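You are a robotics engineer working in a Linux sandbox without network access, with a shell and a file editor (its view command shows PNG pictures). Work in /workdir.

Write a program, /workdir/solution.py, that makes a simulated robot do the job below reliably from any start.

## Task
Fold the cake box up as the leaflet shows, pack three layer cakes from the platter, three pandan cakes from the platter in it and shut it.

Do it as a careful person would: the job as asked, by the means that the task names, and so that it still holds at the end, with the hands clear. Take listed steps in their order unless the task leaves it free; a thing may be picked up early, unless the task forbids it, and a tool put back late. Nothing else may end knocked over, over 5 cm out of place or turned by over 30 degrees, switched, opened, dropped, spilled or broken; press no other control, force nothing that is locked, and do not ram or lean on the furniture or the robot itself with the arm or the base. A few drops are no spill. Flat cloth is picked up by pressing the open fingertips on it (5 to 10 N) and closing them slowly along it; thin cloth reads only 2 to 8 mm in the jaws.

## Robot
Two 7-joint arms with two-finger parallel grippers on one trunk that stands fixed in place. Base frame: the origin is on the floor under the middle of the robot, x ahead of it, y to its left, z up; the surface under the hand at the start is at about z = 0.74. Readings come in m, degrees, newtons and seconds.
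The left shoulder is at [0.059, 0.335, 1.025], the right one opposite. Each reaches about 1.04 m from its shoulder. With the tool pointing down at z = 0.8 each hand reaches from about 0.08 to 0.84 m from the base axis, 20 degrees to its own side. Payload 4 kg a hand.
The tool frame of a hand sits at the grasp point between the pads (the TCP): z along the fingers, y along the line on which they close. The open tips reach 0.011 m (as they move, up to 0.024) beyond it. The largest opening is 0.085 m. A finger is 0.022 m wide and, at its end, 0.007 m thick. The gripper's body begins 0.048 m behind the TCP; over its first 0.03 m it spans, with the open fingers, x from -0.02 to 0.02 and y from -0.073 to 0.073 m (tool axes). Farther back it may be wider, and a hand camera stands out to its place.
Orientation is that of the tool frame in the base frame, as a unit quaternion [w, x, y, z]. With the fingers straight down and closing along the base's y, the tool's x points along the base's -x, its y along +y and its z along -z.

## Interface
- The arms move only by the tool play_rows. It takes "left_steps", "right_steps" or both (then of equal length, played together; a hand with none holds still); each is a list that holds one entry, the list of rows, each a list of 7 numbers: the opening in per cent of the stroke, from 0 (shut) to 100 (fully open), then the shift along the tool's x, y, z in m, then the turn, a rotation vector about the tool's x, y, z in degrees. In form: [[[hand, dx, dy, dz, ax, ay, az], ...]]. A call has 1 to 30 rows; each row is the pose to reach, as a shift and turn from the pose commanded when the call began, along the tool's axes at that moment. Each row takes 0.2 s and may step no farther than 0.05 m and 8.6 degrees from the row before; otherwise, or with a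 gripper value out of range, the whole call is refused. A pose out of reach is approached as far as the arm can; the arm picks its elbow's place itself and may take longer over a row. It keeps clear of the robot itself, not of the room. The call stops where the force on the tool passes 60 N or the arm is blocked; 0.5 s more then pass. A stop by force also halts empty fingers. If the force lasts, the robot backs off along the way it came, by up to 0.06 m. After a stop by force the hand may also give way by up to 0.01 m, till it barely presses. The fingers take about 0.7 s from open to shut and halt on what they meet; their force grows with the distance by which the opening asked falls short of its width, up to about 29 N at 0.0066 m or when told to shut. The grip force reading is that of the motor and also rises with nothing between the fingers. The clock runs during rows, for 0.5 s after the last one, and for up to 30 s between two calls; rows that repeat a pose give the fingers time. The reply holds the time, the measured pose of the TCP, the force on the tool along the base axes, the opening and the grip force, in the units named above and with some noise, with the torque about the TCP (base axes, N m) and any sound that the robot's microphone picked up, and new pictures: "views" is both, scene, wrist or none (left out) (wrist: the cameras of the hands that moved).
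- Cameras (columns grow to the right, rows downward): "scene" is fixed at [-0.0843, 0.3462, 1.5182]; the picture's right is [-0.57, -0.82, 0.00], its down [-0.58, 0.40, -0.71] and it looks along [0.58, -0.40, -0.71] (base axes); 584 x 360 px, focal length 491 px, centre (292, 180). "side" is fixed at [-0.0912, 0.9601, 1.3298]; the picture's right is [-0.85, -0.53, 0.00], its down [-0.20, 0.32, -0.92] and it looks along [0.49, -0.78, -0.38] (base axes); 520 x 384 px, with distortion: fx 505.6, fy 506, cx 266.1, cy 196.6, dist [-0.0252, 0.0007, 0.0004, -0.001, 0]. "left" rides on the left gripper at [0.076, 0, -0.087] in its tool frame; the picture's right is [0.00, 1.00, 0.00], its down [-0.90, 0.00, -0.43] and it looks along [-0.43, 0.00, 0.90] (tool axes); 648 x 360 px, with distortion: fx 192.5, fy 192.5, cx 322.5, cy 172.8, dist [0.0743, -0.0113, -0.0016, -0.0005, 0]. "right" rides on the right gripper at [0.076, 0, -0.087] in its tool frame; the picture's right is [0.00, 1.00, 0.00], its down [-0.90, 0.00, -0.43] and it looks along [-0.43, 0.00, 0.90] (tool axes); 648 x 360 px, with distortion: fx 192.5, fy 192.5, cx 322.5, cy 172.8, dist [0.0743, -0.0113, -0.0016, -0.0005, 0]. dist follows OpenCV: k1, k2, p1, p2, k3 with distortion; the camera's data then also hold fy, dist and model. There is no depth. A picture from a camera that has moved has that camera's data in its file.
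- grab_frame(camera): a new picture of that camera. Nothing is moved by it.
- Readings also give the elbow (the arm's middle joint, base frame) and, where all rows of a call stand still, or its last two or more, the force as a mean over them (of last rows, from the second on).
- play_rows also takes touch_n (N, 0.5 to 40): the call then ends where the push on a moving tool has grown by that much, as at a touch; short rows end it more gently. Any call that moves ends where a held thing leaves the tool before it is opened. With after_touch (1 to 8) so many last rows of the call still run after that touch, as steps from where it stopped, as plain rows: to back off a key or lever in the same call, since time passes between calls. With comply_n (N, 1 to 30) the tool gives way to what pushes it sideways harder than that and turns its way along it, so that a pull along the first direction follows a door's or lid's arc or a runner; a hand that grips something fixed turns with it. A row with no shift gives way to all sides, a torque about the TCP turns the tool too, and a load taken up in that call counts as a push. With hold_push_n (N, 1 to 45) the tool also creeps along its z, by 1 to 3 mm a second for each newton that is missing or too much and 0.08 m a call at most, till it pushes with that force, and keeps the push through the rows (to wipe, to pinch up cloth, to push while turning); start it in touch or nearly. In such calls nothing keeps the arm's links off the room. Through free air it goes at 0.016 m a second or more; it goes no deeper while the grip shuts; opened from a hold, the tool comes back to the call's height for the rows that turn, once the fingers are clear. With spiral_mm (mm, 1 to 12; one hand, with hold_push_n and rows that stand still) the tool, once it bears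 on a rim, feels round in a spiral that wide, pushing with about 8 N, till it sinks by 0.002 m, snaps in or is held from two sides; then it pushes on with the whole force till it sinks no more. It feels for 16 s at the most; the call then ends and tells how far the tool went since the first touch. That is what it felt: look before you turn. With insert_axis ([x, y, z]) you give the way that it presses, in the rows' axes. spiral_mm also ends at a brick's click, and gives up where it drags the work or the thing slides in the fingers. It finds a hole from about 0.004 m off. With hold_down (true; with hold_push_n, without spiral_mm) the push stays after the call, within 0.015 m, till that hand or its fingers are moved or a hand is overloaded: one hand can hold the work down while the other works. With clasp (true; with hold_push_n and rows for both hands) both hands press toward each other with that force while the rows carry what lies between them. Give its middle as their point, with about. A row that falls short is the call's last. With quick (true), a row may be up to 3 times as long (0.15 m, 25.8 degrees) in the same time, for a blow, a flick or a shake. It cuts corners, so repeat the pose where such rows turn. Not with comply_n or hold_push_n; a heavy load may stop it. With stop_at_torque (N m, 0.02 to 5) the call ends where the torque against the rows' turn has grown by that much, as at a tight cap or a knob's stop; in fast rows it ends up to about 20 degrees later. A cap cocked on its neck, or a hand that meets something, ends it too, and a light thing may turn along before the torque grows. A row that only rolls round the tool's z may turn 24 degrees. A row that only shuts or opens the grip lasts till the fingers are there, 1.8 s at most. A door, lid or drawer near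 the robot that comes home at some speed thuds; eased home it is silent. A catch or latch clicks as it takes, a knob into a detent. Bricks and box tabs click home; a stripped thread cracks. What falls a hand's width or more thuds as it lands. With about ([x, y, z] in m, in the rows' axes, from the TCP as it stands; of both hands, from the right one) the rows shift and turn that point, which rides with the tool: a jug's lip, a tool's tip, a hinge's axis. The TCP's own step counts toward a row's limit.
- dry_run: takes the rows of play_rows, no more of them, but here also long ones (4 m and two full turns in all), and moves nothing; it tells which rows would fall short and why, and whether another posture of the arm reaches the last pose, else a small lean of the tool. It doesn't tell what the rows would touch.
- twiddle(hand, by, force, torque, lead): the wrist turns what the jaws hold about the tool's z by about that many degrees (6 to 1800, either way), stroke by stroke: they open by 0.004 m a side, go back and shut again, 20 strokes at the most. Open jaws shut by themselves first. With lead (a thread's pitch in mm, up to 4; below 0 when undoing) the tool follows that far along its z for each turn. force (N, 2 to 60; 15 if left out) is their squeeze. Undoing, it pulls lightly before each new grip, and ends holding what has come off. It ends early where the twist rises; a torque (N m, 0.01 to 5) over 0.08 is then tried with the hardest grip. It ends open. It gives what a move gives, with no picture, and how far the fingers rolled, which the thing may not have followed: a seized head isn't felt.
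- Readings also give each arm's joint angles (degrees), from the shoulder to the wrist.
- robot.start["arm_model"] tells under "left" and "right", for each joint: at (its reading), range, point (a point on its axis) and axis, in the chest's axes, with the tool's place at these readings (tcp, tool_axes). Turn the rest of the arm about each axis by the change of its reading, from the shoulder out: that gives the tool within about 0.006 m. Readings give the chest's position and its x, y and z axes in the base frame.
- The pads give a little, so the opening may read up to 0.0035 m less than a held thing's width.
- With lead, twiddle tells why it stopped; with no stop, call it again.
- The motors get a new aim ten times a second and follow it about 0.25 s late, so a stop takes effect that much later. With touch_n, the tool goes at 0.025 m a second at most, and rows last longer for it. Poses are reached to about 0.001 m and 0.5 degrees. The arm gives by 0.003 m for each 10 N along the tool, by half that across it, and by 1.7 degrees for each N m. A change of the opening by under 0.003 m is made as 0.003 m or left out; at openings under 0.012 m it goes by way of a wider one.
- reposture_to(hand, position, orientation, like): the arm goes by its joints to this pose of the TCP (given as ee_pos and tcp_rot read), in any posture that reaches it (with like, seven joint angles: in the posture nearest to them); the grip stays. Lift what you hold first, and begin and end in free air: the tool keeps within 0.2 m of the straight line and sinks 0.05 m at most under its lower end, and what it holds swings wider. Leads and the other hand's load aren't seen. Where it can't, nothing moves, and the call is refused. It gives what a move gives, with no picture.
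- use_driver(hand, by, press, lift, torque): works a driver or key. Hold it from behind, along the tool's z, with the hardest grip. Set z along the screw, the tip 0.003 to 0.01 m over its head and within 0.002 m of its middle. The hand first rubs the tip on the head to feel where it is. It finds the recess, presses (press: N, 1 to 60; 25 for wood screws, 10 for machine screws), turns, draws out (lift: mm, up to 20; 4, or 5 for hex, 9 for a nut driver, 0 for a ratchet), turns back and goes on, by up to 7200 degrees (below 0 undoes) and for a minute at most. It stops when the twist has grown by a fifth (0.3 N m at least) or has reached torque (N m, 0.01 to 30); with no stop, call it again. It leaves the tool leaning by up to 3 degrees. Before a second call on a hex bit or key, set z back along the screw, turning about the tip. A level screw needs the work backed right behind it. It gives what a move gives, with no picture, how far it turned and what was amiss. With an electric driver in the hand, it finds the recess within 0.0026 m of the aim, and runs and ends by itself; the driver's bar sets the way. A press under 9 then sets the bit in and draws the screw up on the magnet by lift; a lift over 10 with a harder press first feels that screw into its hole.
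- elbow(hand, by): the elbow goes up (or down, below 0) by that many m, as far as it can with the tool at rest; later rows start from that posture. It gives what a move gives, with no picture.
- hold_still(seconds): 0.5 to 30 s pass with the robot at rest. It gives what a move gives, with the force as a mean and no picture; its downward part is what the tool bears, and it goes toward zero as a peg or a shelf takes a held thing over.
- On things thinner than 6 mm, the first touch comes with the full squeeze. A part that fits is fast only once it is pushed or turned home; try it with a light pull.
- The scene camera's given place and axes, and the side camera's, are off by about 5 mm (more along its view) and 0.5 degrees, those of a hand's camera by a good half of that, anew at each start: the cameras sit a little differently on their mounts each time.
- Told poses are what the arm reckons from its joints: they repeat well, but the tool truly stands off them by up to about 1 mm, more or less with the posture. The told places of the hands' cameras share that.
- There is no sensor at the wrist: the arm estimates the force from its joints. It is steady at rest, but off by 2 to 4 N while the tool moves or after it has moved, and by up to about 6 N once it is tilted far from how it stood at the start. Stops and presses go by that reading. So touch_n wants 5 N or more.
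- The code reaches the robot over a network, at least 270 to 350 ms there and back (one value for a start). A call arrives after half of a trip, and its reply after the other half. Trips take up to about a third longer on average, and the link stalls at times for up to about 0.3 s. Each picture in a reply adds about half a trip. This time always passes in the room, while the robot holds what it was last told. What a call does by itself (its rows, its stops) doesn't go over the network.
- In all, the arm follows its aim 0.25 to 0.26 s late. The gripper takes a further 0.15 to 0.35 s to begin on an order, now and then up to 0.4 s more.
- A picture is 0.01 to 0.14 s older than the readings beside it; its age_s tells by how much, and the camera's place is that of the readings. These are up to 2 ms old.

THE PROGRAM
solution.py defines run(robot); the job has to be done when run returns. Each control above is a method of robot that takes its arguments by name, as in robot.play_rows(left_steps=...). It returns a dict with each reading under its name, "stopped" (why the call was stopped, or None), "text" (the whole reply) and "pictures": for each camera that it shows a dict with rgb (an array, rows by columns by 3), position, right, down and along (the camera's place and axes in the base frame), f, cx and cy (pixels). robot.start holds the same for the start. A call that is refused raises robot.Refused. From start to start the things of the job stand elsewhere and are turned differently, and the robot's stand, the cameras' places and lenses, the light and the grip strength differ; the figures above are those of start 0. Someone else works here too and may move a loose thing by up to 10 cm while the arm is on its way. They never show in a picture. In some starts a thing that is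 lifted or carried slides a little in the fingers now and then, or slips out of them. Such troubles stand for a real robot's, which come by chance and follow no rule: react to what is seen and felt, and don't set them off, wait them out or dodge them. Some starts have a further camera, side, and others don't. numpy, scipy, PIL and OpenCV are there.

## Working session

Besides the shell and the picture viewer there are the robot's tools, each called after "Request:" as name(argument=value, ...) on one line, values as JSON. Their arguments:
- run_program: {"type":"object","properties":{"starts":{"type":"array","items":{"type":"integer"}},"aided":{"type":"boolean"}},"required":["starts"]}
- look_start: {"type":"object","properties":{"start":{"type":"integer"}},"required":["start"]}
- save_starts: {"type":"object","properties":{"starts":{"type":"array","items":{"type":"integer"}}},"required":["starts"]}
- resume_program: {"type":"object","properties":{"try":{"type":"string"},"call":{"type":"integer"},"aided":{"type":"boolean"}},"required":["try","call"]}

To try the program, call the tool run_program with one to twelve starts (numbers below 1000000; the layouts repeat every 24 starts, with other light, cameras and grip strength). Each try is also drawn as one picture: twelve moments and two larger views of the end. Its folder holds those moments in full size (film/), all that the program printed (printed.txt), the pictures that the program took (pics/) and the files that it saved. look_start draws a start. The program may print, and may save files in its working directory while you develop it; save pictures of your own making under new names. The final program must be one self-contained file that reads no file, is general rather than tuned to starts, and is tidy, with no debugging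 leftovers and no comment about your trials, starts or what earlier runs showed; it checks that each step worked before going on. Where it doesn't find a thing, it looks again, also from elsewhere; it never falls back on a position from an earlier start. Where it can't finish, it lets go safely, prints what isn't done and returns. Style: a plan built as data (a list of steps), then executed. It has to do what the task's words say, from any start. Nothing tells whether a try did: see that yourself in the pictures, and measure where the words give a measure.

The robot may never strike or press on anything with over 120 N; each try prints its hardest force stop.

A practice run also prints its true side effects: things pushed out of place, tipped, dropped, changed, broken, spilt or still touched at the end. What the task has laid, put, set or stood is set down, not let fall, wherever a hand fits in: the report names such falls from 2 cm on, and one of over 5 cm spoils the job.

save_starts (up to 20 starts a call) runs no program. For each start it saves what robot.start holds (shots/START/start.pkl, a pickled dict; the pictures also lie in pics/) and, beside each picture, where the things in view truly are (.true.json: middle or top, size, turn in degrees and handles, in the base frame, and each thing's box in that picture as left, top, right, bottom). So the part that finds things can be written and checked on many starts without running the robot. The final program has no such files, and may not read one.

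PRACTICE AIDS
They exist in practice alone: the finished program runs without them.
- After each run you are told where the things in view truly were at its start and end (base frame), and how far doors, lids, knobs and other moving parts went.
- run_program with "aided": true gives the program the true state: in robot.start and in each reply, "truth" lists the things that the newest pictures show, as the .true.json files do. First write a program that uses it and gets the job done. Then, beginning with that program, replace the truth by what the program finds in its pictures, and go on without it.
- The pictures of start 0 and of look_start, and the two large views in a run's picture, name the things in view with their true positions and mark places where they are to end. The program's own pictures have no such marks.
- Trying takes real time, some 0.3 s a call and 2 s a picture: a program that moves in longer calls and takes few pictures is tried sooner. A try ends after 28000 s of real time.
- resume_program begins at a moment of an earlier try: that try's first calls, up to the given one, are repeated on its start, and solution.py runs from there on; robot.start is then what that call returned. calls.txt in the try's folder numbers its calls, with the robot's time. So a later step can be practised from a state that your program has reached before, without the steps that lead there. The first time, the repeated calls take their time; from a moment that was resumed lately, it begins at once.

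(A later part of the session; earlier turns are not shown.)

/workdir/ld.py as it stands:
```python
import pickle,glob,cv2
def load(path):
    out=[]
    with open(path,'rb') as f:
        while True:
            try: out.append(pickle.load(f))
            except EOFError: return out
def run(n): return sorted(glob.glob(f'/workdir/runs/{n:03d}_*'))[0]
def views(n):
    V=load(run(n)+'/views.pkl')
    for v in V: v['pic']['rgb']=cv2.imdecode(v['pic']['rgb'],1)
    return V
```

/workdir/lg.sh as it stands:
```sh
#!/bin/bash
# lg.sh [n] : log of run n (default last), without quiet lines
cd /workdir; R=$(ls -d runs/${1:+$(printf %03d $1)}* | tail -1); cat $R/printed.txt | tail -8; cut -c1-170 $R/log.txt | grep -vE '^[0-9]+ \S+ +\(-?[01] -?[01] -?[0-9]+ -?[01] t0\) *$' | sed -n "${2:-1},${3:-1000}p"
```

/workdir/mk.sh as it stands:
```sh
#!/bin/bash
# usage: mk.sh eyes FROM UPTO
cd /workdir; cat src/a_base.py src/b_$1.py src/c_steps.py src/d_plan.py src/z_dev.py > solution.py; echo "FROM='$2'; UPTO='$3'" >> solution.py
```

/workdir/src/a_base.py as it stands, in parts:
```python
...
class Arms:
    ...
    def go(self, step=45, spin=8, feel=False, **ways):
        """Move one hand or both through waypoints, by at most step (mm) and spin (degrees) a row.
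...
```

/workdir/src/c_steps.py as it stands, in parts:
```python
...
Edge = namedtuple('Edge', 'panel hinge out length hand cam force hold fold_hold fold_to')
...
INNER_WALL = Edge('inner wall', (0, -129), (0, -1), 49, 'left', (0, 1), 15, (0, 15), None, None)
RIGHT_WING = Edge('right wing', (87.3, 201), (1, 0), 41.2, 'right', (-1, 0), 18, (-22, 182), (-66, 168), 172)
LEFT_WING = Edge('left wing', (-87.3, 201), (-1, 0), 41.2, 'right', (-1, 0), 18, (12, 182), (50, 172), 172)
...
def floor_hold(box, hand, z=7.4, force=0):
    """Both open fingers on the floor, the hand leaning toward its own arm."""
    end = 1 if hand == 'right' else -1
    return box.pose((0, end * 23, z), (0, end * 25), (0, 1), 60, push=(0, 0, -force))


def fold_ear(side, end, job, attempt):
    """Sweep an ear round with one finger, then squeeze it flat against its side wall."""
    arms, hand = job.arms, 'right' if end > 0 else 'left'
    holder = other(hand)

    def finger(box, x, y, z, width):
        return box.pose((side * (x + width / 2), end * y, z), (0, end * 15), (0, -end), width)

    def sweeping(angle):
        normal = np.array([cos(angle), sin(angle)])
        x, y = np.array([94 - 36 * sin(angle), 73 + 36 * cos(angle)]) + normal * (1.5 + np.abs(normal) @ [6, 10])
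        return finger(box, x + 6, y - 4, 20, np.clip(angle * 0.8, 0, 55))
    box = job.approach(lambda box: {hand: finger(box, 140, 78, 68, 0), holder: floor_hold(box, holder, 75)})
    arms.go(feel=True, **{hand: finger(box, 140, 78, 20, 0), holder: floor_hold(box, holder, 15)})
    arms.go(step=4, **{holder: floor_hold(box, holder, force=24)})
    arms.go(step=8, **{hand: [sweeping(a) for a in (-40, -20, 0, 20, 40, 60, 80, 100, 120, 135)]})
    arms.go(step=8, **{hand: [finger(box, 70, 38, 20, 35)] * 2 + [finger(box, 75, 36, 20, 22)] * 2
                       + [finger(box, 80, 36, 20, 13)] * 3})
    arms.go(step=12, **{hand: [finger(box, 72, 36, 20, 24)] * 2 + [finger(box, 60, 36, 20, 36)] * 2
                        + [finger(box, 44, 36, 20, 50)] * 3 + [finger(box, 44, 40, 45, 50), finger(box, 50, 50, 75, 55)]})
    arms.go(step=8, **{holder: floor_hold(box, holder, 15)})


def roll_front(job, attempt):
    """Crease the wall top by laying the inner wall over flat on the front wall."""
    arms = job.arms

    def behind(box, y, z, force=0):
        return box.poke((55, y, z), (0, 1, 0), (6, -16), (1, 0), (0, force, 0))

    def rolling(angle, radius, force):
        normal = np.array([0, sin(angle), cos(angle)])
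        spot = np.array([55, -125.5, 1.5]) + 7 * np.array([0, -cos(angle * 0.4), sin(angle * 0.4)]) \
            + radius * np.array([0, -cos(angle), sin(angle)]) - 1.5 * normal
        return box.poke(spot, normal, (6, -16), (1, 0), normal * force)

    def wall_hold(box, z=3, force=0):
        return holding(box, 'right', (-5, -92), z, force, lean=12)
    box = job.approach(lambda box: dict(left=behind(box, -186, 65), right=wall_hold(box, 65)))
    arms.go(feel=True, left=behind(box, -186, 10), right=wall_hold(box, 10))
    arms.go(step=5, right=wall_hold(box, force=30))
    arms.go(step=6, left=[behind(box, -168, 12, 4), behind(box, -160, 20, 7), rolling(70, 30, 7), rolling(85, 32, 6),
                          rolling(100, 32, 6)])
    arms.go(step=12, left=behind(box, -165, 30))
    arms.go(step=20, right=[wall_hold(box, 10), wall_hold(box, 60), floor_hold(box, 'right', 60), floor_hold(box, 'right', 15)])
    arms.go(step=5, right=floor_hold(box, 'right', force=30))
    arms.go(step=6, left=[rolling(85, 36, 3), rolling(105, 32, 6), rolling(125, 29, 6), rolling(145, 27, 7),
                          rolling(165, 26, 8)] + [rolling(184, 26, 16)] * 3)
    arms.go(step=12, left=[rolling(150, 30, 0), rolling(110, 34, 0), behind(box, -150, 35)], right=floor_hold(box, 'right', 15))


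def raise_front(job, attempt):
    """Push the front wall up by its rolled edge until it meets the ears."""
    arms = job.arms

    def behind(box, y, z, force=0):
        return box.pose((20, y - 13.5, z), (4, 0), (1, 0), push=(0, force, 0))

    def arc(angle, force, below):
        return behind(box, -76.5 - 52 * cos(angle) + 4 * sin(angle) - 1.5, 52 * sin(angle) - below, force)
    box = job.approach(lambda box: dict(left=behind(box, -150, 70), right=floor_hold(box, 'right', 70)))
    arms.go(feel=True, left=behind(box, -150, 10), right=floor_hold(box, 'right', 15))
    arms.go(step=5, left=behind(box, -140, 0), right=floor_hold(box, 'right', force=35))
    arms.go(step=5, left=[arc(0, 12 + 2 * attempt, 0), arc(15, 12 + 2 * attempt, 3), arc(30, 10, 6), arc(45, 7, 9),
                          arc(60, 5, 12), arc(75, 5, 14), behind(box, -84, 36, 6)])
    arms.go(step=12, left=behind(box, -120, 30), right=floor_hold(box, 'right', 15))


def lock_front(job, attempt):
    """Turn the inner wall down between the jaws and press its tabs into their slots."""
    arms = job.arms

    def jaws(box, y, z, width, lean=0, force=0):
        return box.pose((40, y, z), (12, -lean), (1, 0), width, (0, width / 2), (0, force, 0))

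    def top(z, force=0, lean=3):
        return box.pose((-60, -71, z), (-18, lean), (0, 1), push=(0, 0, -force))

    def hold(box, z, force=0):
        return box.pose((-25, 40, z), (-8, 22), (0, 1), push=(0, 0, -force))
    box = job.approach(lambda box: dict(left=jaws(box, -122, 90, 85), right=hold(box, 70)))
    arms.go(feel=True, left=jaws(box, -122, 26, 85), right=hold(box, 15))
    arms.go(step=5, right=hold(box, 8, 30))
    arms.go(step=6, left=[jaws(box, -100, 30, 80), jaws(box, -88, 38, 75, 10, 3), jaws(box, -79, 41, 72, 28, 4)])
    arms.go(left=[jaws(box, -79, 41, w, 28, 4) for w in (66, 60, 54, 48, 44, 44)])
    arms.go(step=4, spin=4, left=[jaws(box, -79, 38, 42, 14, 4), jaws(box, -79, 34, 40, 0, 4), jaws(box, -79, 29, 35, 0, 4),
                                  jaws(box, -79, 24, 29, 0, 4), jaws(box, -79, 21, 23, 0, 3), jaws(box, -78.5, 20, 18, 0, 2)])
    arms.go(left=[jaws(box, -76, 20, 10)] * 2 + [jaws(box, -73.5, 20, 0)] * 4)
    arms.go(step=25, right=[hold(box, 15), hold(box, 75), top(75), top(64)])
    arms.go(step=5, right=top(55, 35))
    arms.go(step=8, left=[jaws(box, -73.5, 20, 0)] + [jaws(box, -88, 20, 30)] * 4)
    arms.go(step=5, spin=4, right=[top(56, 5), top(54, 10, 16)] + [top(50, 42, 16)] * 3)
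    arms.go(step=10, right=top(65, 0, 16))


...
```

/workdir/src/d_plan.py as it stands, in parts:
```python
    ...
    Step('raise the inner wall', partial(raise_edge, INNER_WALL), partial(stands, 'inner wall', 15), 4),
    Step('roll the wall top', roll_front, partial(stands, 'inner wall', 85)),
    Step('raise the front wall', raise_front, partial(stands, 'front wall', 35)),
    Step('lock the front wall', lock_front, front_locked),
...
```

```bash
cd /workdir; sed -n 49,98p st_048.py; grep -A60 "^hold" runs/038_start0/printed.txt | cut -c1-120 | head -50
```

```text
def touch(B,c,n,up,cam,f=0):
    """shut fingers whose foremost corner along n lies at c (y and z; x is the middle of the tips)"""
    R=axes(-np.asarray(up,float),x=(*cam,0)[:3]); n=np.asarray(n,float)
    V=np.array([(a*u,b*v,w) for u,v,w in((11,7,0),(8,13.5,-5.5)) for a in(1,-1) for b in(1,-1)])@R.T
    v=V[np.argmax(V@n)]*(np.abs(n)>1e-6)
    return hand(B,np.asarray(c)-v,up,cam,0,push=n*f)
def front(g,B):
    K=('FW','TOP','IW','RS','LS')
    def F(y,z,w=60,f=(0,0)): return hand(B,[40,y,z],UP(12,0),[1,0],w/0.85,off=(0,w/2,0),push=(0,*f))
    P=lambda y,z,f=0,ly=0: hand(B,[0,y,z],UP(0,-ly),[0,1],45,(11,0,0),(0,f,0))
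    Q=lambda th,f,d=0,low=0.5: P(-76.5-(101.5-d)*cos(th),(101.5-d)*sin(th)-low,f)
    Hd=lambda f: (*HOLD(B,'right',7.4)[:3],B.R@np.array([0,-f,-35]))
    enter(g,B,left=P(-190,90)); g.go(left=P(-190,10),right=Hd(0),step=0.02); g.go(left=[P(-190,-0.5),P(-179,-0.5),Q(0,11)],right=[Hd(0),Hd(0),Hd(6)],step=0.004,views='both'); say('clamp',g,B,*K)
    g.go(left=[Q(th,10,d) for th,d in ((8,1),(16,4),(22,8))],step=0.004); say(f'22',g,B,*K)
    g.go(left=[Q(14,2,3),P(-190,15),P(-195,60)],right=[Hd(0)],step=0.008); say('rel',g,B,*K)
    G=lambda y,z,f=0,x=10: hand(B,[x,y,z],UP(4,0),[1,0],0,push=(0,f,0))
    g.go(left=[G(-200,60)]); g.go(left=G(-200,15)); g.go(left=G(-200,2),step=0.005)
    A=lambda th,d,f: G(-76.5-(101.5-d)*cos(th)-13.5,(101.5-d)*sin(th)-(14 if th<20 else 18),f)
    for L in (((9,1,8),(18,4,7)),((30,6,6),(42,7,5)),((55,7,4),(66,7,4))): g.go(left=[A(*a) for a in L],step=0.006); say(f'A{L[-1][0]}',g,B,*K)
    def wall(ph,io,s):
        d=lambda a: np.array([-cos(a),sin(a)]); n=np.array([sin(io),cos(io)])
        return np.array([-76.5,1.5])+49*d(ph)+7*d(ph+min(90,(io-ph)*0.45))+s*d(io)-1.5*n,(0,*n)
    def T(ph,io,s,f,x=40,lx=12):
        c,n=wall(ph,io,s); return touch(B,(x,*c),n,UP(lx,-5),[1,0],f)
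    def U(ph,io,s,f,lift=0):
        c,n=wall(ph,io,s); return touch(B,(-60,c[0],c[1]+lift),n,UP(-18,10),[0,1],f)
    K+=('RFE','LFE')
    for a in ((55,112,24,4,20,6),(72,130,21,5,30,9),(85,150,19,7),(85,170,19,9),(85,190,20,10),(86,205,21,10)):
        g.go(left=[T(*a)],step=0.005); say(f'T{a[:2]}',g,B,*K)
    g.go(right=[HOLD(B,'right',15),HOLD(B,'right',75),U(87,205,30,0,30)],step=0.02,views='both'); say('off',g,B,*K)
    g.go(right=[U(87,205,30,0,5),U(88,215,29,8)],step=0.005); say('over',g,B,*K)
    g.go(right=[U(88,222,29,8),U(88,230,29,8)],left=[T(86,205,21,0),F(-50,75,0)],step=0.006); say('230',g,B,*K)
    g.go(left=[F(-86,75,66)]*4); g.go(left=[F(-86,24,66),F(-80,24,66)],step=0.01); say('straddle',g,B,*K)
    g.go(left=[F(-79,24,w) for w in range(62,18,-4)]+[F(-78.5,24,18)]*2); say('w18',g,B,*K)
    r=g.go(left=[F(-76,24,10)]*2+[F(-73.5,24,0)]*4,right=[U(88,230,29,0,6),U(88,205,35,0,40)],step=0.01,views='both'); say('w0',g,B,*K); print(snd(r),r['left_width'])
    r=g.go(left=[F(-73.5,24,0,(0,-8))]*3,step=0.005); say('down',g,B,*K)
    E=lambda x,z,f=0: hand(B,[x,73,z],UP(0,10),[0,1],0,push=(0,0,-f))
    g.go(right=[E(0,80)],step=0.03)
    for sx in (1,-1):
        g.go(right=[E(sx*42,70),E(sx*42,55)],step=0.02)
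        g.go(right=[E(sx*42,47),E(sx*39,43,10),E(sx*35.5,38.5,20),E(sx*35.5,38.5,20)],step=0.004,views='both'); say('ear',g,B,*K,'RBE','LBE')
        g.go(right=[E(sx*38,50),E(sx*38,70)],step=0.01)
    Z=lambda z,f=0: hand(B,[-60,-71,z],UP(-18,3),[0,1],0,push=(0,0,-f))
    g.go(right=[E(-50,90),Z(90),Z(65)],step=0.02,views='both'); say('up',g,B,*K,'RBE','LBE')
    for f in (10,20,30,40):
        r=g.go(left=[F(-73.5,22,0,(0,-20))],right=[Z(56,f)]*3,step=0.005); say(f'down{f}',g,B,*K); print(snd(r),r['left_width'])
    g.snap('right','a'); g.snap('left','b')
    g.go(left=[F(-73.5,24,0)]*2+[F(-93,24,40)]*4,right=[Z(54,20)],step=0.005); say('open',g,B,*K); print(snd(g.last))
    g.go(left=[F(-93,100,40)],right=Z(130),views='both'); say('up',g,B,*K)

hold  (-1 0 1 0 t0) l[-1,1,-2] r[2,1,22]
clamp FW=0.0 TOP=-0.0 IW=-0.0 RS=76.8 LS=81.6 (-1 0 1 0 t0) l[1,-14,,1] r[1,5,34]
22 FW=-0.0 TOP=19.4 IW=31.0 RS=76.8 LS=81.6 (-1 0 1 0 t0) l[0,-14,,6] r[1,5,34]
rel FW=None TOP=5.8 IW=12.0 RS=76.8 LS=81.6 (-1 0 1 0 t0) l[-1,0,-1] r[1,0,34]
A18 FW=-0.0 TOP=13.8 IW=24.9 RS=76.8 LS=81.6 (-1 0 1 0 t0) l[-3,-10,,2] r[1,1,34]
A42 FW=11.8 TOP=22.2 IW=38.4 RS=76.8 LS=81.6 (-1 0 1 0 t0) l[-2,-5,-1] r[1,0,34]
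A66 FW=36.0 TOP=23.8 IW=39.5 RS=76.8 LS=None (-1 0 1 0 t0) l[-1,-4,1] r[1,0,34]
T(55, 112) FW=42.9 TOP=28.9 IW=46.7 RS=76.8 LS=None RFE=90.7 LFE=None (-1 0 1 0 t0) l[-5,-5,3] r[1,1,35]
T(72, 130) FW=55.5 TOP=32.8 IW=49.5 RS=76.8 LS=None RFE=90.7 LFE=None (-1 0 1 0 t0) l[-4,-4,3] r[1,1,34]
T(85, 150) FW=75.3 TOP=32.6 IW=47.6 RS=76.8 LS=None RFE=90.7 LFE=None (-1 0 1 0 t0) l[-3,1,2] r[1,0,34]
T(85, 170) FW=75.6 TOP=38.1 IW=54.2 RS=76.9 LS=None RFE=91.4 LFE=None (-1 0 1 0 t0) l[-2,1,6] r[0,1,34]
T(85, 190) FW=91.1 TOP=38.4 IW=54.6 RS=81.8 LS=None RFE=113.5 LFE=None (-1 0 1 0 t0) l[0,0,10] r[1,0,34]
T(86, 205) FW=91.6 TOP=39.1 IW=54.6 RS=82.5 LS=None RFE=114.5 LFE=None (-1 0 1 0 t0) l[2,-1,20] r[0,1,34]
off FW=92.5 TOP=37.9 IW=55.5 RS=82.1 LS=82.3 RFE=107.2 LFE=108.8 (-1 1 1 0 t0) l[2,0,25] r[-1,2,-1]
over FW=91.9 TOP=30.9 IW=70.0 RS=83.4 LS=83.7 RFE=105.1 LFE=106.8 (-1 1 1 0 t0) l[0,-1,21] r[5,8,26]
230 FW=88.0 TOP=45.3 IW=87.8 RS=84.8 LS=84.8 RFE=89.7 LFE=89.7 (-2 -8 2 1 t0) l[-2,0,-2] r[0,2,3]
straddle FW=88.1 TOP=43.8 IW=89.3 RS=84.7 LS=84.7 RFE=89.8 LFE=89.8 (-5 -5 1 5 t0) l[-2,-1,0] r[-1,2,2]
w18 FW=89.3 TOP=45.3 IW=112.9 RS=86.2 LS=86.2 RFE=89.5 LFE=89.5 (4 -1 3 -1 t1) l[-2,1,-1] r[-1,1,-1]
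w0 FW=90.6 TOP=57.3 IW=121.9 RS=87.6 LS=87.6 RFE=90.0 LFE=90.0 (3 1 2 0 t0) l[-2,0,0] r[1,0,-1]
[] 0.0093
down FW=90.5 TOP=58.6 IW=120.7 RS=87.7 LS=87.7 RFE=90.0 LFE=90.0 (3 -0 2 0 t0) l[-2,-1,7] r[1,0,-1]
ear FW=90.5 TOP=60.0 IW=119.5 RS=88.7 LS=None RFE=90.0 LFE=None RBE=94.1 LBE=90.8 (3 -1 1 0 t0) l[-3,-1,7] r[-2,-1,16]
ear FW=90.5 TOP=60.4 IW=119.1 RS=89.1 LS=91.9 RFE=90.0 LFE=None RBE=None LBE=92.3 (3 -1 1 0 t0) l[-3,0,6] r[-1,2,20]
up FW=90.5 TOP=60.3 IW=119.1 RS=89.1 LS=91.8 RFE=90.0 LFE=90.0 RBE=91.5 LBE=None (3 -1 2 0 t0) l[-2,-1,6] r[0,0,-1]
down10 FW=90.5 TOP=60.6 IW=118.9 RS=89.1 LS=91.8 RFE=90.0 LFE=90.0 (3 -1 2 0 t0) l[-2,-2,22] r[0,0,8]
[] 0.0093
down20 FW=90.5 TOP=61.3 IW=118.3 RS=89.1 LS=91.8 RFE=90.0 LFE=89.9 (3 -1 2 0 t0) l[-2,-1,22] r[-1,-1,17]
[] 0.0093
down30 FW=90.2 TOP=67.8 IW=112.2 RS=89.1 LS=91.8 RFE=89.7 LFE=89.7 (3 -1 2 0 t0) l[-3,-1,20] r[0,0,27]
[] 0.0093
down40 FW=89.9 TOP=70.9 IW=109.2 RS=89.1 LS=91.8 RFE=89.6 LFE=89.6 (3 -1 2 0 t0) l[-3,0,20] r[-2,0,34]
[] 0.0093
open FW=89.5 TOP=84.2 IW=95.0 RS=89.0 LS=91.5 RFE=89.6 LFE=89.6 (3 -1 2 0 t0) l[-2,-1,0] r[0,1,18]
['heard: click, click']
up FW=89.4 TOP=84.1 IW=95.0 RS=89.0 LS=91.5 RFE=89.6 LFE=89.6 (4 -0 2 0 t0) l[-2,0,-1] r[-3,0,0]
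```

```bash
cd /workdir; python3 - <<'E'
import re
p='src/c_steps.py'; s=open(p).read()
s=s.replace("RIGHT_WING = Edge(","FRONT_WALL = Edge('front wall', (0, -76.5), (0, -1), 57.5, 'left', (0, 1), 18, (0, 15), None, None)\nRIGHT_WING = Edge(")
i=s.index("def raise_front"); j=s.index("def lock_front"); s=s[:i]+s[j:]
s=s.replace("""    arms.go(step=12, left=[rolling(150, 30, 0), rolling(110, 34, 0), behind(box, -150, 35)], right=floor_hold(box, 'right', 15))
""","""    arms.go(step=12, left=[rolling(150, 30, 0), rolling(110, 34, 0), behind(box, -150, 35)])
    arms.go(step=8, right=floor_hold(box, 'right', 15))
""")
s=s.replace("(0, end * 15), (0, -end), width)","(-side * np.clip((x - 105) / 5, 0, 7), end * 15), (0, -end), width)").replace("finger(box, 140, 78,","finger(box, 143, 78,")
s=s.replace("jaws(box, -122, 90, 85)","jaws(box, -141, 95, 85)").replace("jaws(box, -122, 26, 85)","jaws(box, -141, 12, 85)")
s=s.replace("left=[jaws(box, -100, 30, 80), jaws","left=[jaws(box, -128, 12, 85, 0, 4), jaws(box, -115, 22, 85, 0, 4), jaws(box, -100, 30, 80, 0, 3),\n                          jaws")
open(p,'w').write(s)
p='src/d_plan.py'; s=open(p).read()
s=s.replace("raise_front, partial(stands, 'front wall', 35))","partial(raise_edge, FRONT_WALL), partial(stands, 'front wall', 17), 4)").replace("'inner wall', 85","'inner wall', 75")
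open(p,'w').write(s)
E
./mk.sh truth "roll the wall top" ""; python3 mock2.py 0 21| cut -c1-600; grep -n "" runs/053_start0/calls.txt | sed -n 136,142p
```

```text
0 flat y -0.160 tray y -0.004 calls 241 time 556 leaf 0.638 raise_edge:372 wall -0.566 <lambda>:43
     raise_edge:372 gap 6; fold_edge:399 gap -1; fold_edge:400 gap 1
21 flat y -0.327 tray y -0.220 calls 241 time 563 leaf 0.638 raise_edge:372 wall -0.778 <lambda>:43
     park:597 left far 742; <lambda>:43 left far 729; fold_edge:399 left far 719; park:596 left far 724; fold_edge:394 left far 718; fold_edge:395 left far 719; fold_edge:396 left far 719; fold_edge:399 gap -1; fold_edge:400 gap -0; fold_edge:402 left far 718
136:136 307.9 s play_rows
137:137 309.2 s play_rows
138:138 313.0 s play_rows
139:139 313.3 s grab_frame
140:140 313.8 s grab_frame
141:141 317.7 s play_rows
142:142 320.7 s play_rows
```

Request:
resume_program(try="053_start0", call=138, aided=true)

```text
start 0: the program ran to its end; ended at 792 s after 203 calls; force stops 0; side effects: none; picture: runs/054_start0/film.png
truly, at the start (base frame, m): cake box middle [0.507, -0.184, 0.741], turned -159.0 degrees; layer cake middle [0.502, 0.212, 0.755], turned -82.0 degrees; cake box inside top [0.507, -0.185, 0.743], turned -159.0 degrees; layer cake middle [0.363, 0.197, 0.755], turned -80.0 degrees; layer cake middle [0.433, 0.204, 0.755], turned -89.0 degrees; pandan cake middle [0.37, 0.127, 0.755], turned -84.0 degrees; pandan cake middle [0.51, 0.142, 0.755], turned 16.0 degrees; pandan cake middle [0.44, 0.135, 0.755], turned -34.0 degrees; platter middle [0.436, 0.171, 0.746], turned -84.0 degrees; cake box front wall middle [0.47, -0.089, 0.741], turned to -0.0 degrees (shut 90.0, open 0.0); cake box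 right front ear middle [0.362, -0.13, 0.741], turned to -0.0 degrees (shut 90.0, open 0.0); cake box wall top middle [0.46, -0.064, 0.741], turned to -0.0 degrees (shut 90.0, open 0.0); cake box right side middle [0.399, -0.226, 0.741], turned to 0.0 degrees (shut 90.0, open 0.0); cake box inner wall middle [0.45, -0.038, 0.741], turned to 0.0 degrees (shut 90.0, open 0.0); cake box left front ear middle [0.578, -0.046, 0.741], turned to -0.0 degrees (shut 90.0, open 0.0); cake box back wall middle [0.544, -0.278, 0.741], turned to -0.0 degrees (shut 90.0, open 0.0)
truly, at the end (base frame, m): cake box middle [0.435, -0.006, 0.741], turned 179.0 degrees; layer cake middle [0.502, 0.212, 0.755], turned -82.0 degrees; cake box inside top [0.435, -0.008, 0.743], turned 179.0 degrees; layer cake middle [0.363, 0.197, 0.755], turned -80.0 degrees; layer cake middle [0.433, 0.204, 0.755], turned -89.0 degrees; pandan cake middle [0.37, 0.127, 0.755], turned -84.0 degrees; pandan cake middle [0.51, 0.142, 0.755], turned 16.0 degrees; pandan cake middle [0.44, 0.135, 0.755], turned -34.0 degrees; cake box lid flap middle [0.432, -0.223, 0.885], turned to 67.6 degrees (shut 90.0, open 0.0); cake box left lid wing middle [0.519, -0.166, 0.836], turned to 92.3 degrees (shut 90.0, open 0.0); cake box lid middle [0.433, -0.175, 0.819], turned to 0.1 degrees (shut 90.0, open 0.0); cake box right lid wing middle [0.347, -0.164, 0.836], turned to 91.8 degrees (shut 90.0, open 0.0); cake box wall top middle [0.437, 0.068, 0.791], turned to 83.2 degrees (shut 90.0, open 0.0); cake box front wall middle [0.437, 0.071, 0.766], turned to 89.5 degrees (shut 90.0, open 0.0); cake box inner wall middle [0.437, 0.064, 0.767], turned to 95.9 degrees (shut 90.0, open 0.0); cake box right front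 ear middle [0.374, 0.068, 0.766], turned to 89.6 degrees (shut 90.0, open 0.0)
truly, parts that move: cake box front wall turns from 90 (shut) to 0 (open) degrees: -0 at the start, -0 to 90.6 on the way, 89.5 at the end; cake box right front ear turns from 90 (shut) to 0 (open) degrees: -0 at the start, -73.2 to 169.2 on the way, 89.6 at the end; cake box wall top turns from 90 (shut) to 0 (open) degrees: -0 at the start, -0 to 95 on the way, 83.2 at the end; cake box right side turns from 90 (shut) to 0 (open) degrees: 0 at the start, 0 to 160 on the way, 89.8 at the end; cake box inner wall turns from 90 (shut) to 0 (open) degrees: 0 at the start, -0.1 to 154.4 on the way, 95.9 at the end; cake box left front ear turns from 90 (shut) to 0 (open) degrees: -0 at the start, -77.1 to 169 on the way, 89.6 at the end; cake box back wall turns from 90 (shut) to 0 (open) degrees: -0 at the start, -0.1 to 0.2 on the way, -0 at the end; cake box lid turns from 90 (shut) to 0 (open) degrees: 0 at the start, -0.4 to 13.6 on the way, 0.1 at the end
Not done: lift the lid; shut the lid
```

```bash
cd /workdir; ./lg.sh
```

```text
Not done: lift the lid; shut the lid
1 survey:284 LBE=91 RBE=91 (432 -162 2 -178 t0)  
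5 park:597 RFE=91 IW=22 LFE=91 (0 0 2 0 t0)  
## roll the wall top
8 approach:606 LS=86 RS=84 (0 0 2 0 t0)  
10 roll_front:451  (0 0 2 0 t0) r2,3,32 
11 roll_front:452 IW=85 TOP=15 (0 0 2 0 t0) l-2,-4,-0 r1,2,32 
12 roll_front:454 TOP=4 IW=44 (0 0 2 0 t0) r2,2,32 
13 roll_front:455 IW=42 (0 2 2 0 t0)  
14 roll_front:456  (0 2 1 0 t0) r1,-0,29 
15 roll_front:457 IW=154 TOP=26 (0 2 1 0 t0) l-2,-5,8 r0,-0,29 
16 roll_front:459 IW=83 TOP=10 (0 2 1 0 t0) r0,-0,29 
17 roll_front:460  (0 2 2 0 t0)  stopped in row 3 (right hand): the held thing left the tool; the commanded pose is now the measured one
18 roll_front:460  (0 2 2 0 t0)  
   -> True 0.432 -0.164 182.0 TOP=10 IW=93 RS=84 LS=86 RFE=91 LFE=91 RBE=91 LBE=91 elb [ 0.17 -0.35  1.43]
## raise the front wall
26 raise_edge:362  (0 0 1 0 t0) r-1,-1,19 
27 raise_edge:363  (0 0 1 0 t0) r-1,1,42 
28 raise_edge:367 IW=91 (0 0 1 0 t0) l2,-19,3 r-1,2,41 
29 raise_edge:368 IW=92 TOP=12 FW=19 (0 0 1 0 t0) l-2,-15,-1 r-1,2,42 
30 raise_edge:369 IW=84 TOP=10 FW=5 (0 0 1 0 t0) r-1,2,42 
31 raise_edge:372 TOP=12 FW=60 (0 1 1 0 t0) l-4,-6,1 r-0,3,42 
32 raise_edge:375 TOP=10 FW=27 (0 1 1 0 t0) r-0,3,42 
   -> True 0.432 -0.165 182.0 FW=27 TOP=10 IW=94 RS=84 LS=86 RFE=91 LFE=91 RBE=91 LBE=91 elb [ 0.17 -0.35  1.43]
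## lock the front wall
39 lock_front:476 FW=23 IW=90 (0 0 2 0 t0)  
40 lock_front:477 LBE=84 (0 0 1 0 t0) r1,1,27 
41 lock_front:478 IW=84 FW=90 (0 0 1 1 t0) l-3,-4,-5 r1,1,27 
42 lock_front:480  (1 1 1 1 t0) r1,2,27 
43 lock_front:481 RFE=90 TOP=27 IW=122 RS=86 (1 1 1 1 t0) l-1,-3,14 r1,2,27 
44 lock_front:483 TOP=41 IW=125 RS=87 (1 1 1 1 t0) l-0,2,8 r1,2,27 
45 lock_front:484 TOP=58 IW=121 LS=88 (1 3 2 0 t0) l-1,1,5 
46 lock_front:485 TOP=59 IW=120 (1 3 2 0 t0) l-2,2,4 r1,1,36 
47 lock_front:486 TOP=70 IW=106 RS=88 (1 3 2 0 t0) r1,1,34 
48 lock_front:487 TOP=84 IW=80 FW=89 (2 1 2 -1 t0) r-0,4,46 
49 lock_front:488 IW=94 TOP=58 (2 -5 2 -2 t0)  
50 park:596 IW=78 LFE=88 TOP=40 RFE=86 FW=53 RS=87 (3 -3 2 -2 t0)  
55 lock_front:476  (0 0 2 0 t0) l-3,1,4 
56 lock_front:477 RFE=85 FW=51 (1 -0 1 0 t0) l-3,2,3 r0,0,28 
57 lock_front:478 IW=77 RFE=92 FW=90 RS=85 (1 -0 1 1 t0) l-2,-3,-3 r1,0,28 
58 lock_front:480 LS=86 (1 -0 1 1 t0) r0,1,28 
59 lock_front:481 RFE=90 TOP=45 IW=108 (1 1 1 1 t0) l0,-5,15 r0,1,28 
60 lock_front:483 TOP=59 IW=120 LS=88 RS=88 (1 1 1 1 t0) l-1,-2,8 r1,1,28 
61 lock_front:484 LFE=90 (1 3 2 0 t0) l-1,-0,6 
62 lock_front:485 TOP=62 IW=118 (1 3 2 0 t0) l-2,0,6 r3,2,37 
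63 lock_front:486 TOP=88 IW=93 LS=89 RS=89 (1 3 2 0 t0) r2,3,33 heard: click, click 
64 lock_front:487 TOP=95 IW=86 (1 2 2 0 t0) r2,3,45 
65 lock_front:488 TOP=93 (1 2 2 0 t0)  
   -> True 0.428 -0.164 180.0 FW=89 TOP=93 IW=179 RS=90 LS=90 RFE=90 LFE=90 RBE=91 LBE=84 elb [ 0.16 -0.34  1.43]
## move the tray
72 pinch:612 IW=87 (0 2 2 0 t0)  
73 slide_tray:496  (-51 -158 4 0 t0)  
74 slide_tray:497 TOP=92 (-52 -159 2 0 t0)  
   -> True 0.480 -0.005 180.0 FW=89 TOP=92 IW=179 RS=90 LS=90 RFE=90 LFE=90 RBE=91 LBE=84 elb [ 0.23 -0.29  1.41]
## raise the right wing
82 raise_edge:362  (0 1 2 0 t0) l-4,0,18 
83 raise_edge:363  (0 1 2 0 t0) l-3,-1,42 
84 raise_edge:367  (0 1 2 0 t0) l-4,-1,41 r17,3,2 
85 raise_edge:368 RW=24 (0 1 2 0 t0) l-4,-1,41 r14,3,0 
86 raise_edge:369 RW=9 (0 1 2 0 t0) l-4,-1,42 
87 raise_edge:372 RW=57 (0 1 2 0 t0) l-4,-1,41 r7,0,4 
88 raise_edge:375 RW=26 (0 1 2 0 t0) l-4,-1,42 
89 raise_edge:377  (3 -2 2 0 t0)  
   -> True 0.477 -0.003 180.0 FW=89 TOP=91 IW=179 RS=90 LS=90 RFE=90 LFE=90 RBE=91 LBE=84 RW=26 elb [ 0.23 -0.29  1.41]
## fold the right wing
96 fold_edge:395  (0 0 2 0 t0) l1,-4,28 
97 fold_edge:396 RW=134 (0 0 2 0 t0) l-2,-4,28 
98 fold_edge:399 RW=172 (0 0 2 0 t0) l0,-4,28 r-2,-0,9 
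99 fold_edge:400 RW=92 (0 0 2 0 t0) l0,-4,28 
   -> True 0.477 -0.003 180.0 FW=89 TOP=91 IW=179 RS=90 LS=90 RFE=90 LFE=90 RBE=91 LBE=84 RW=92 elb [ 0.23 -0.3   1.41]
## move the tray
107 pinch:612 IW=89 (0 2 2 0 t0)  
108 slide_tray:496  (36 7 3 0 t0)  
109 slide_tray:497 TOP=89 (36 7 2 0 t0)  
   -> True 0.441 -0.010 180.0 FW=89 TOP=89 IW=179 RS=90 LS=90 RFE=90 LFE=90 RBE=91 LBE=84 RW=92 elb [ 0.2  -0.31  1.42]
## raise the left wing
117 raise_edge:362  (0 0 2 0 t0) l-3,0,16 
118 raise_edge:363  (0 0 2 0 t0) l-3,-1,41 
119 raise_edge:367  (1 -0 2 0 t0) l-2,-1,41 r-20,0,3 
120 raise_edge:368 LW=22 (2 -0 2 0 t0) l-1,-2,41 r-17,1,-0 
121 raise_edge:369 LW=7 (2 -0 2 0 t0) l-1,-2,41 
122 raise_edge:372 LW=56 (2 -0 2 0 t0) l-1,-2,41 r-10,1,4 
123 raise_edge:375 LW=26 (2 -0 2 0 t0) l-1,-2,41 
124 raise_edge:377  (-0 -2 2 0 t0)  
   -> True 0.438 -0.007 180.0 FW=89 TOP=89 IW=179 RS=90 LS=90 RFE=90 LFE=90 RBE=91 LBE=84 RW=92 LW=26 elb [ 0.19 -0.31  1.42]
## fold the left wing
131 fold_edge:395  (0 0 2 0 t0) l-2,-4,28 
132 fold_edge:396 LW=135 (0 0 2 0 t0) l0,-3,28 
133 fold_edge:399 LW=172 (0 0 2 0 t0) l-3,-4,28 r-0,0,12 
134 fold_edge:400 LW=92 (0 0 2 0 t0) l-3,-4,28 
   -> True 0.438 -0.007 180.0 FW=89 TOP=89 IW=179 RS=90 LS=90 RFE=90 LFE=90 RBE=91 LBE=84 RW=92 LW=92 elb [ 0.19 -0.3   1.42]
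## raise the flap
143 raise_edge:362  (0 0 2 0 t0) l-2,1,17 
144 raise_edge:363  (0 0 2 0 t0) l-3,-1,41 
145 raise_edge:367  (0 -1 2 0 t0) l-2,-3,42 r-2,23,4 
146 raise_edge:368 FL=26 (0 -2 2 0 t0) l-2,-5,43 r-2,20,3 
147 raise_edge:369 FL=10 (0 -2 2 0 t0) l-2,-4,43 
148 raise_edge:372 FL=64 (0 -2 2 0 t0) l-2,-4,43 r-1,6,1 
149 raise_edge:375 FL=30 (0 -2 2 0 t0) l-2,-4,43 
150 raise_edge:377  (2 -2 2 -1 t0)  
   -> True 0.436 -0.003 179.0 FW=89 TOP=89 IW=179 RS=90 LS=90 RFE=90 LFE=90 RBE=91 LBE=84 RW=92 LW=92 FL=30 elb [ 0.19 -0.3   1.42]
## fold the flap
157 fold_edge:395  (0 0 2 0 t0) l-1,-3,26 
158 fold_edge:396 FL=133 (0 0 2 0 t0) l-1,-6,28 
159 fold_edge:400 FL=68 (0 0 2 0 t0) l-1,-6,27 
   -> True 0.436 -0.003 179.0 FW=89 TOP=89 IW=179 RS=90 LS=90 RFE=90 LFE=90 RBE=91 LBE=84 RW=92 LW=92 FL=68 elb [ 0.19 -0.29  1.42]
## lift the lid
167 pinch:612 IW=91 (-0 1 2 0 t0)  
168 lift_lid:525  (0 -2 22 0 t14)  
169 lift_lid:526  (0 -2 22 0 t14)  
170 lift_lid:527 LID=5 (-0 1 4 0 t0)  
171 lift_lid:528 LID=13 (-0 1 5 0 t1)  
173 lift_lid:532 TOP=87 (-0 1 1 0 t0)  
175 park:597 LID=-0 (-0 1 1 0 t0)  
180 pinch:612 IW=94 (-0 1 2 0 t0)  
181 lift_lid:525  (1 -2 22 0 t14)  
182 lift_lid:526  (1 -2 22 0 t14)  
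183 lift_lid:527  (1 2 3 0 t0)  
184 lift_lid:528 LID=13 (-0 1 4 0 t1)  
186 lift_lid:532 TOP=85 (-0 1 1 0 t0)  
188 park:597 LID=-0 (-0 1 1 0 t0)  
193 pinch:612 IW=96 (1 2 2 0 t0)  
194 lift_lid:525  (1 -2 22 0 t13)  
195 lift_lid:526  (1 -2 21 0 t13)  
196 lift_lid:527  (1 1 3 0 t1)  
197 lift_lid:528 LID=14 (1 1 4 0 t1)  
199 lift_lid:532 TOP=83 (1 1 1 0 t0)  
201 park:597 LID=0 (1 1 1 0 t0)  
   -> False 0.435 -0.006 179.0 FW=90 TOP=83 IW=179 RS=90 LS=90 RFE=90 LFE=90 RBE=91 LBE=84 RW=92 LW=92 FL=68 elb [ 0.18 -0.29  1.42]
```

```bash
cd /workdir; python3 - <<'E'
from ld import *
L=load(run(54)+'/log.pkl')
for n,r in L:
    if n==63: print({k:v for k,v in r.items() if k not in('truth',)})
E
grep -n "" src/c_steps.py | sed -n '/def lock_front/,/def slide_tray/p'; cat runs/04[5-7]_start0/printed.txt | grep "cake ask" | cut -c1-170 | head -12
```

```text
{'stopped': None, 'text': "clock: 464.8\nleft_ee_pos: [0.3841, -0.0893, 0.7832]\nleft_tcp_rot: [0.104, 0.001, 0.995, 0.002]\nleft_wrist_force: [2.6, -1.1, 1.2]\nleft_mean force: [2.85, -1.08, 1.29]\nleft_ft_torque: [0.1, 0.33, -0.06]\nleft_width: 0.0299\nleft_gripper_force: 0.1\nleft_joint angles: [38.1, 49.5, -33.0, 95.1, 51.4, 46.9, 81.8]\nleft_elbow: [0.314, 0.139, 1.3012]\nright_ee_pos: [0.495, -0.0938, 0.8152]\nright_tcp_rot: [-0.097, -0.694, 0.702, 0.126]\nright_wrist_force: [-1.9, -3.2, 33.1]\nright_mean force: [-1.99, -3.18, 32.92]\nright_ft_torque: [0.15, 0.03, 0.04]\nright_width: 0.0\nright_gripper_force: 21.2\nright_joint angles: [29.7, 50.4, 13.4, 76.5, -19.6, 71.8, -101.1]\nright_elbow: [0.3449, -0.1738, 1.2919]\nleft joints allow a turn about the tool's z of: [100.0, -350.0]\nchest position: [-0.0007, -0.0001, 1.0248]\nchest axes: [[1.0, 0.0, 0.0006], [0.0, 1.0, 0.0], [-0.0006, 0.0, 1.0]]\nheard: click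, click", 'clock': 464.8, 'left_ee_pos': [0.3841, -0.0893, 0.7832], 'left_tcp_rot': [0.104, 0.001, 0.995, 0.002], 'left_wrist_force': [2.6, -1.1, 1.2], 'left_mean force': [2.85, -1.08, 1.29], 'left_ft_torque': [0.1, 0.33, -0.06], 'left_width': 0.0299, 'left_gripper_force': 0.1, 'left_joint angles': [38.1, 49.5, -33.0, 95.1, 51.4, 46.9, 81.8], 'left_elbow': [0.314, 0.139, 1.3012], 'right_ee_pos': [0.495, -0.0938, 0.8152], 'right_tcp_rot': [-0.097, -0.694, 0.702, 0.126], 'right_wrist_force': [-1.9, -3.2, 33.1], 'right_mean force': [-1.99, -3.18, 32.92], 'right_ft_torque': [0.15, 0.03, 0.04], 'right_width': 0.0, 'right_gripper_force': 21.2, 'right_joint angles': [29.7, 50.4, 13.4, 76.5, -19.6, 71.8, -101.1], 'right_elbow': [0.3449, -0.1738, 1.2919], "left joints allow a turn about the tool's z of": [100.0, -350.0], 'chest position': [-0.0007, -0.0001, 1.0248], 'chest axes': [[1.0, 0.0, 0.0006], [0.0, 1.0, 0.0], [-0.0006, 0.0, 1.0]], 'heard': 'click, click'}
171:def lock_front(job, attempt):
172:    """Turn the inner wall down between the jaws and press its tabs into their slots."""
173:    arms = job.arms
174:
175:    def jaws(box, y, z, width, lean=0, force=0):
176:        return box.pose((40, y, z), (12, -lean), (1, 0), width, (0, width / 2), (0, force, 0))
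177:
178:    def top(z, force=0, lean=3):
179:        return box.pose((-60, -71, z), (-18, lean), (0, 1), push=(0, 0, -force))
180:
181:    def hold(box, z, force=0):
182:        return box.pose((-25, 40, z), (-8, 22), (0, 1), push=(0, 0, -force))
183:    box = job.approach(lambda box: dict(left=jaws(box, -141, 95, 85), right=hold(box, 70)))
184:    arms.go(feel=True, left=jaws(box, -141, 12, 85), right=hold(box, 15))
185:    arms.go(step=5, right=hold(box, 8, 30))
186:    arms.go(step=6, left=[jaws(box, -128, 12, 85, 0, 4), jaws(box, -115, 22, 85, 0, 4), jaws(box, -100, 30, 80, 0, 3),
187:                          jaws(box, -88, 38, 75, 10, 3), jaws(box, -79, 41, 72, 28, 4)])
188:    arms.go(left=[jaws(box, -79, 41, w, 28, 4) for w in (66, 60, 54, 48, 44, 44)])
189:    arms.go(step=4, spin=4, left=[jaws(box, -79, 38, 42, 14, 4), jaws(box, -79, 34, 40, 0, 4), jaws(box, -79, 29, 35, 0, 4),
190:                                  jaws(box, -79, 24, 29, 0, 4), jaws(box, -79, 21, 23, 0, 3), jaws(box, -78.5, 20, 18, 0, 2)])
191:    arms.go(left=[jaws(box, -76, 20, 10)] * 2 + [jaws(box, -73.5, 20, 0)] * 4)
192:    arms.go(step=25, right=[hold(box, 15), hold(box, 75), top(75), top(64)])
193:    arms.go(step=5, right=top(55, 35))
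194:    arms.go(step=8, left=[jaws(box, -73.5, 20, 0)] + [jaws(box, -88, 20, 30)] * 4)
195:    arms.go(step=5, spin=4, right=[top(56, 5), top(54, 10, 16)] + [top(50, 42, 16)] * 3)
196:    arms.go(step=10, right=top(65, 0, 16))
197:
198:
199:def slide_tray(x, job, attempt):
```

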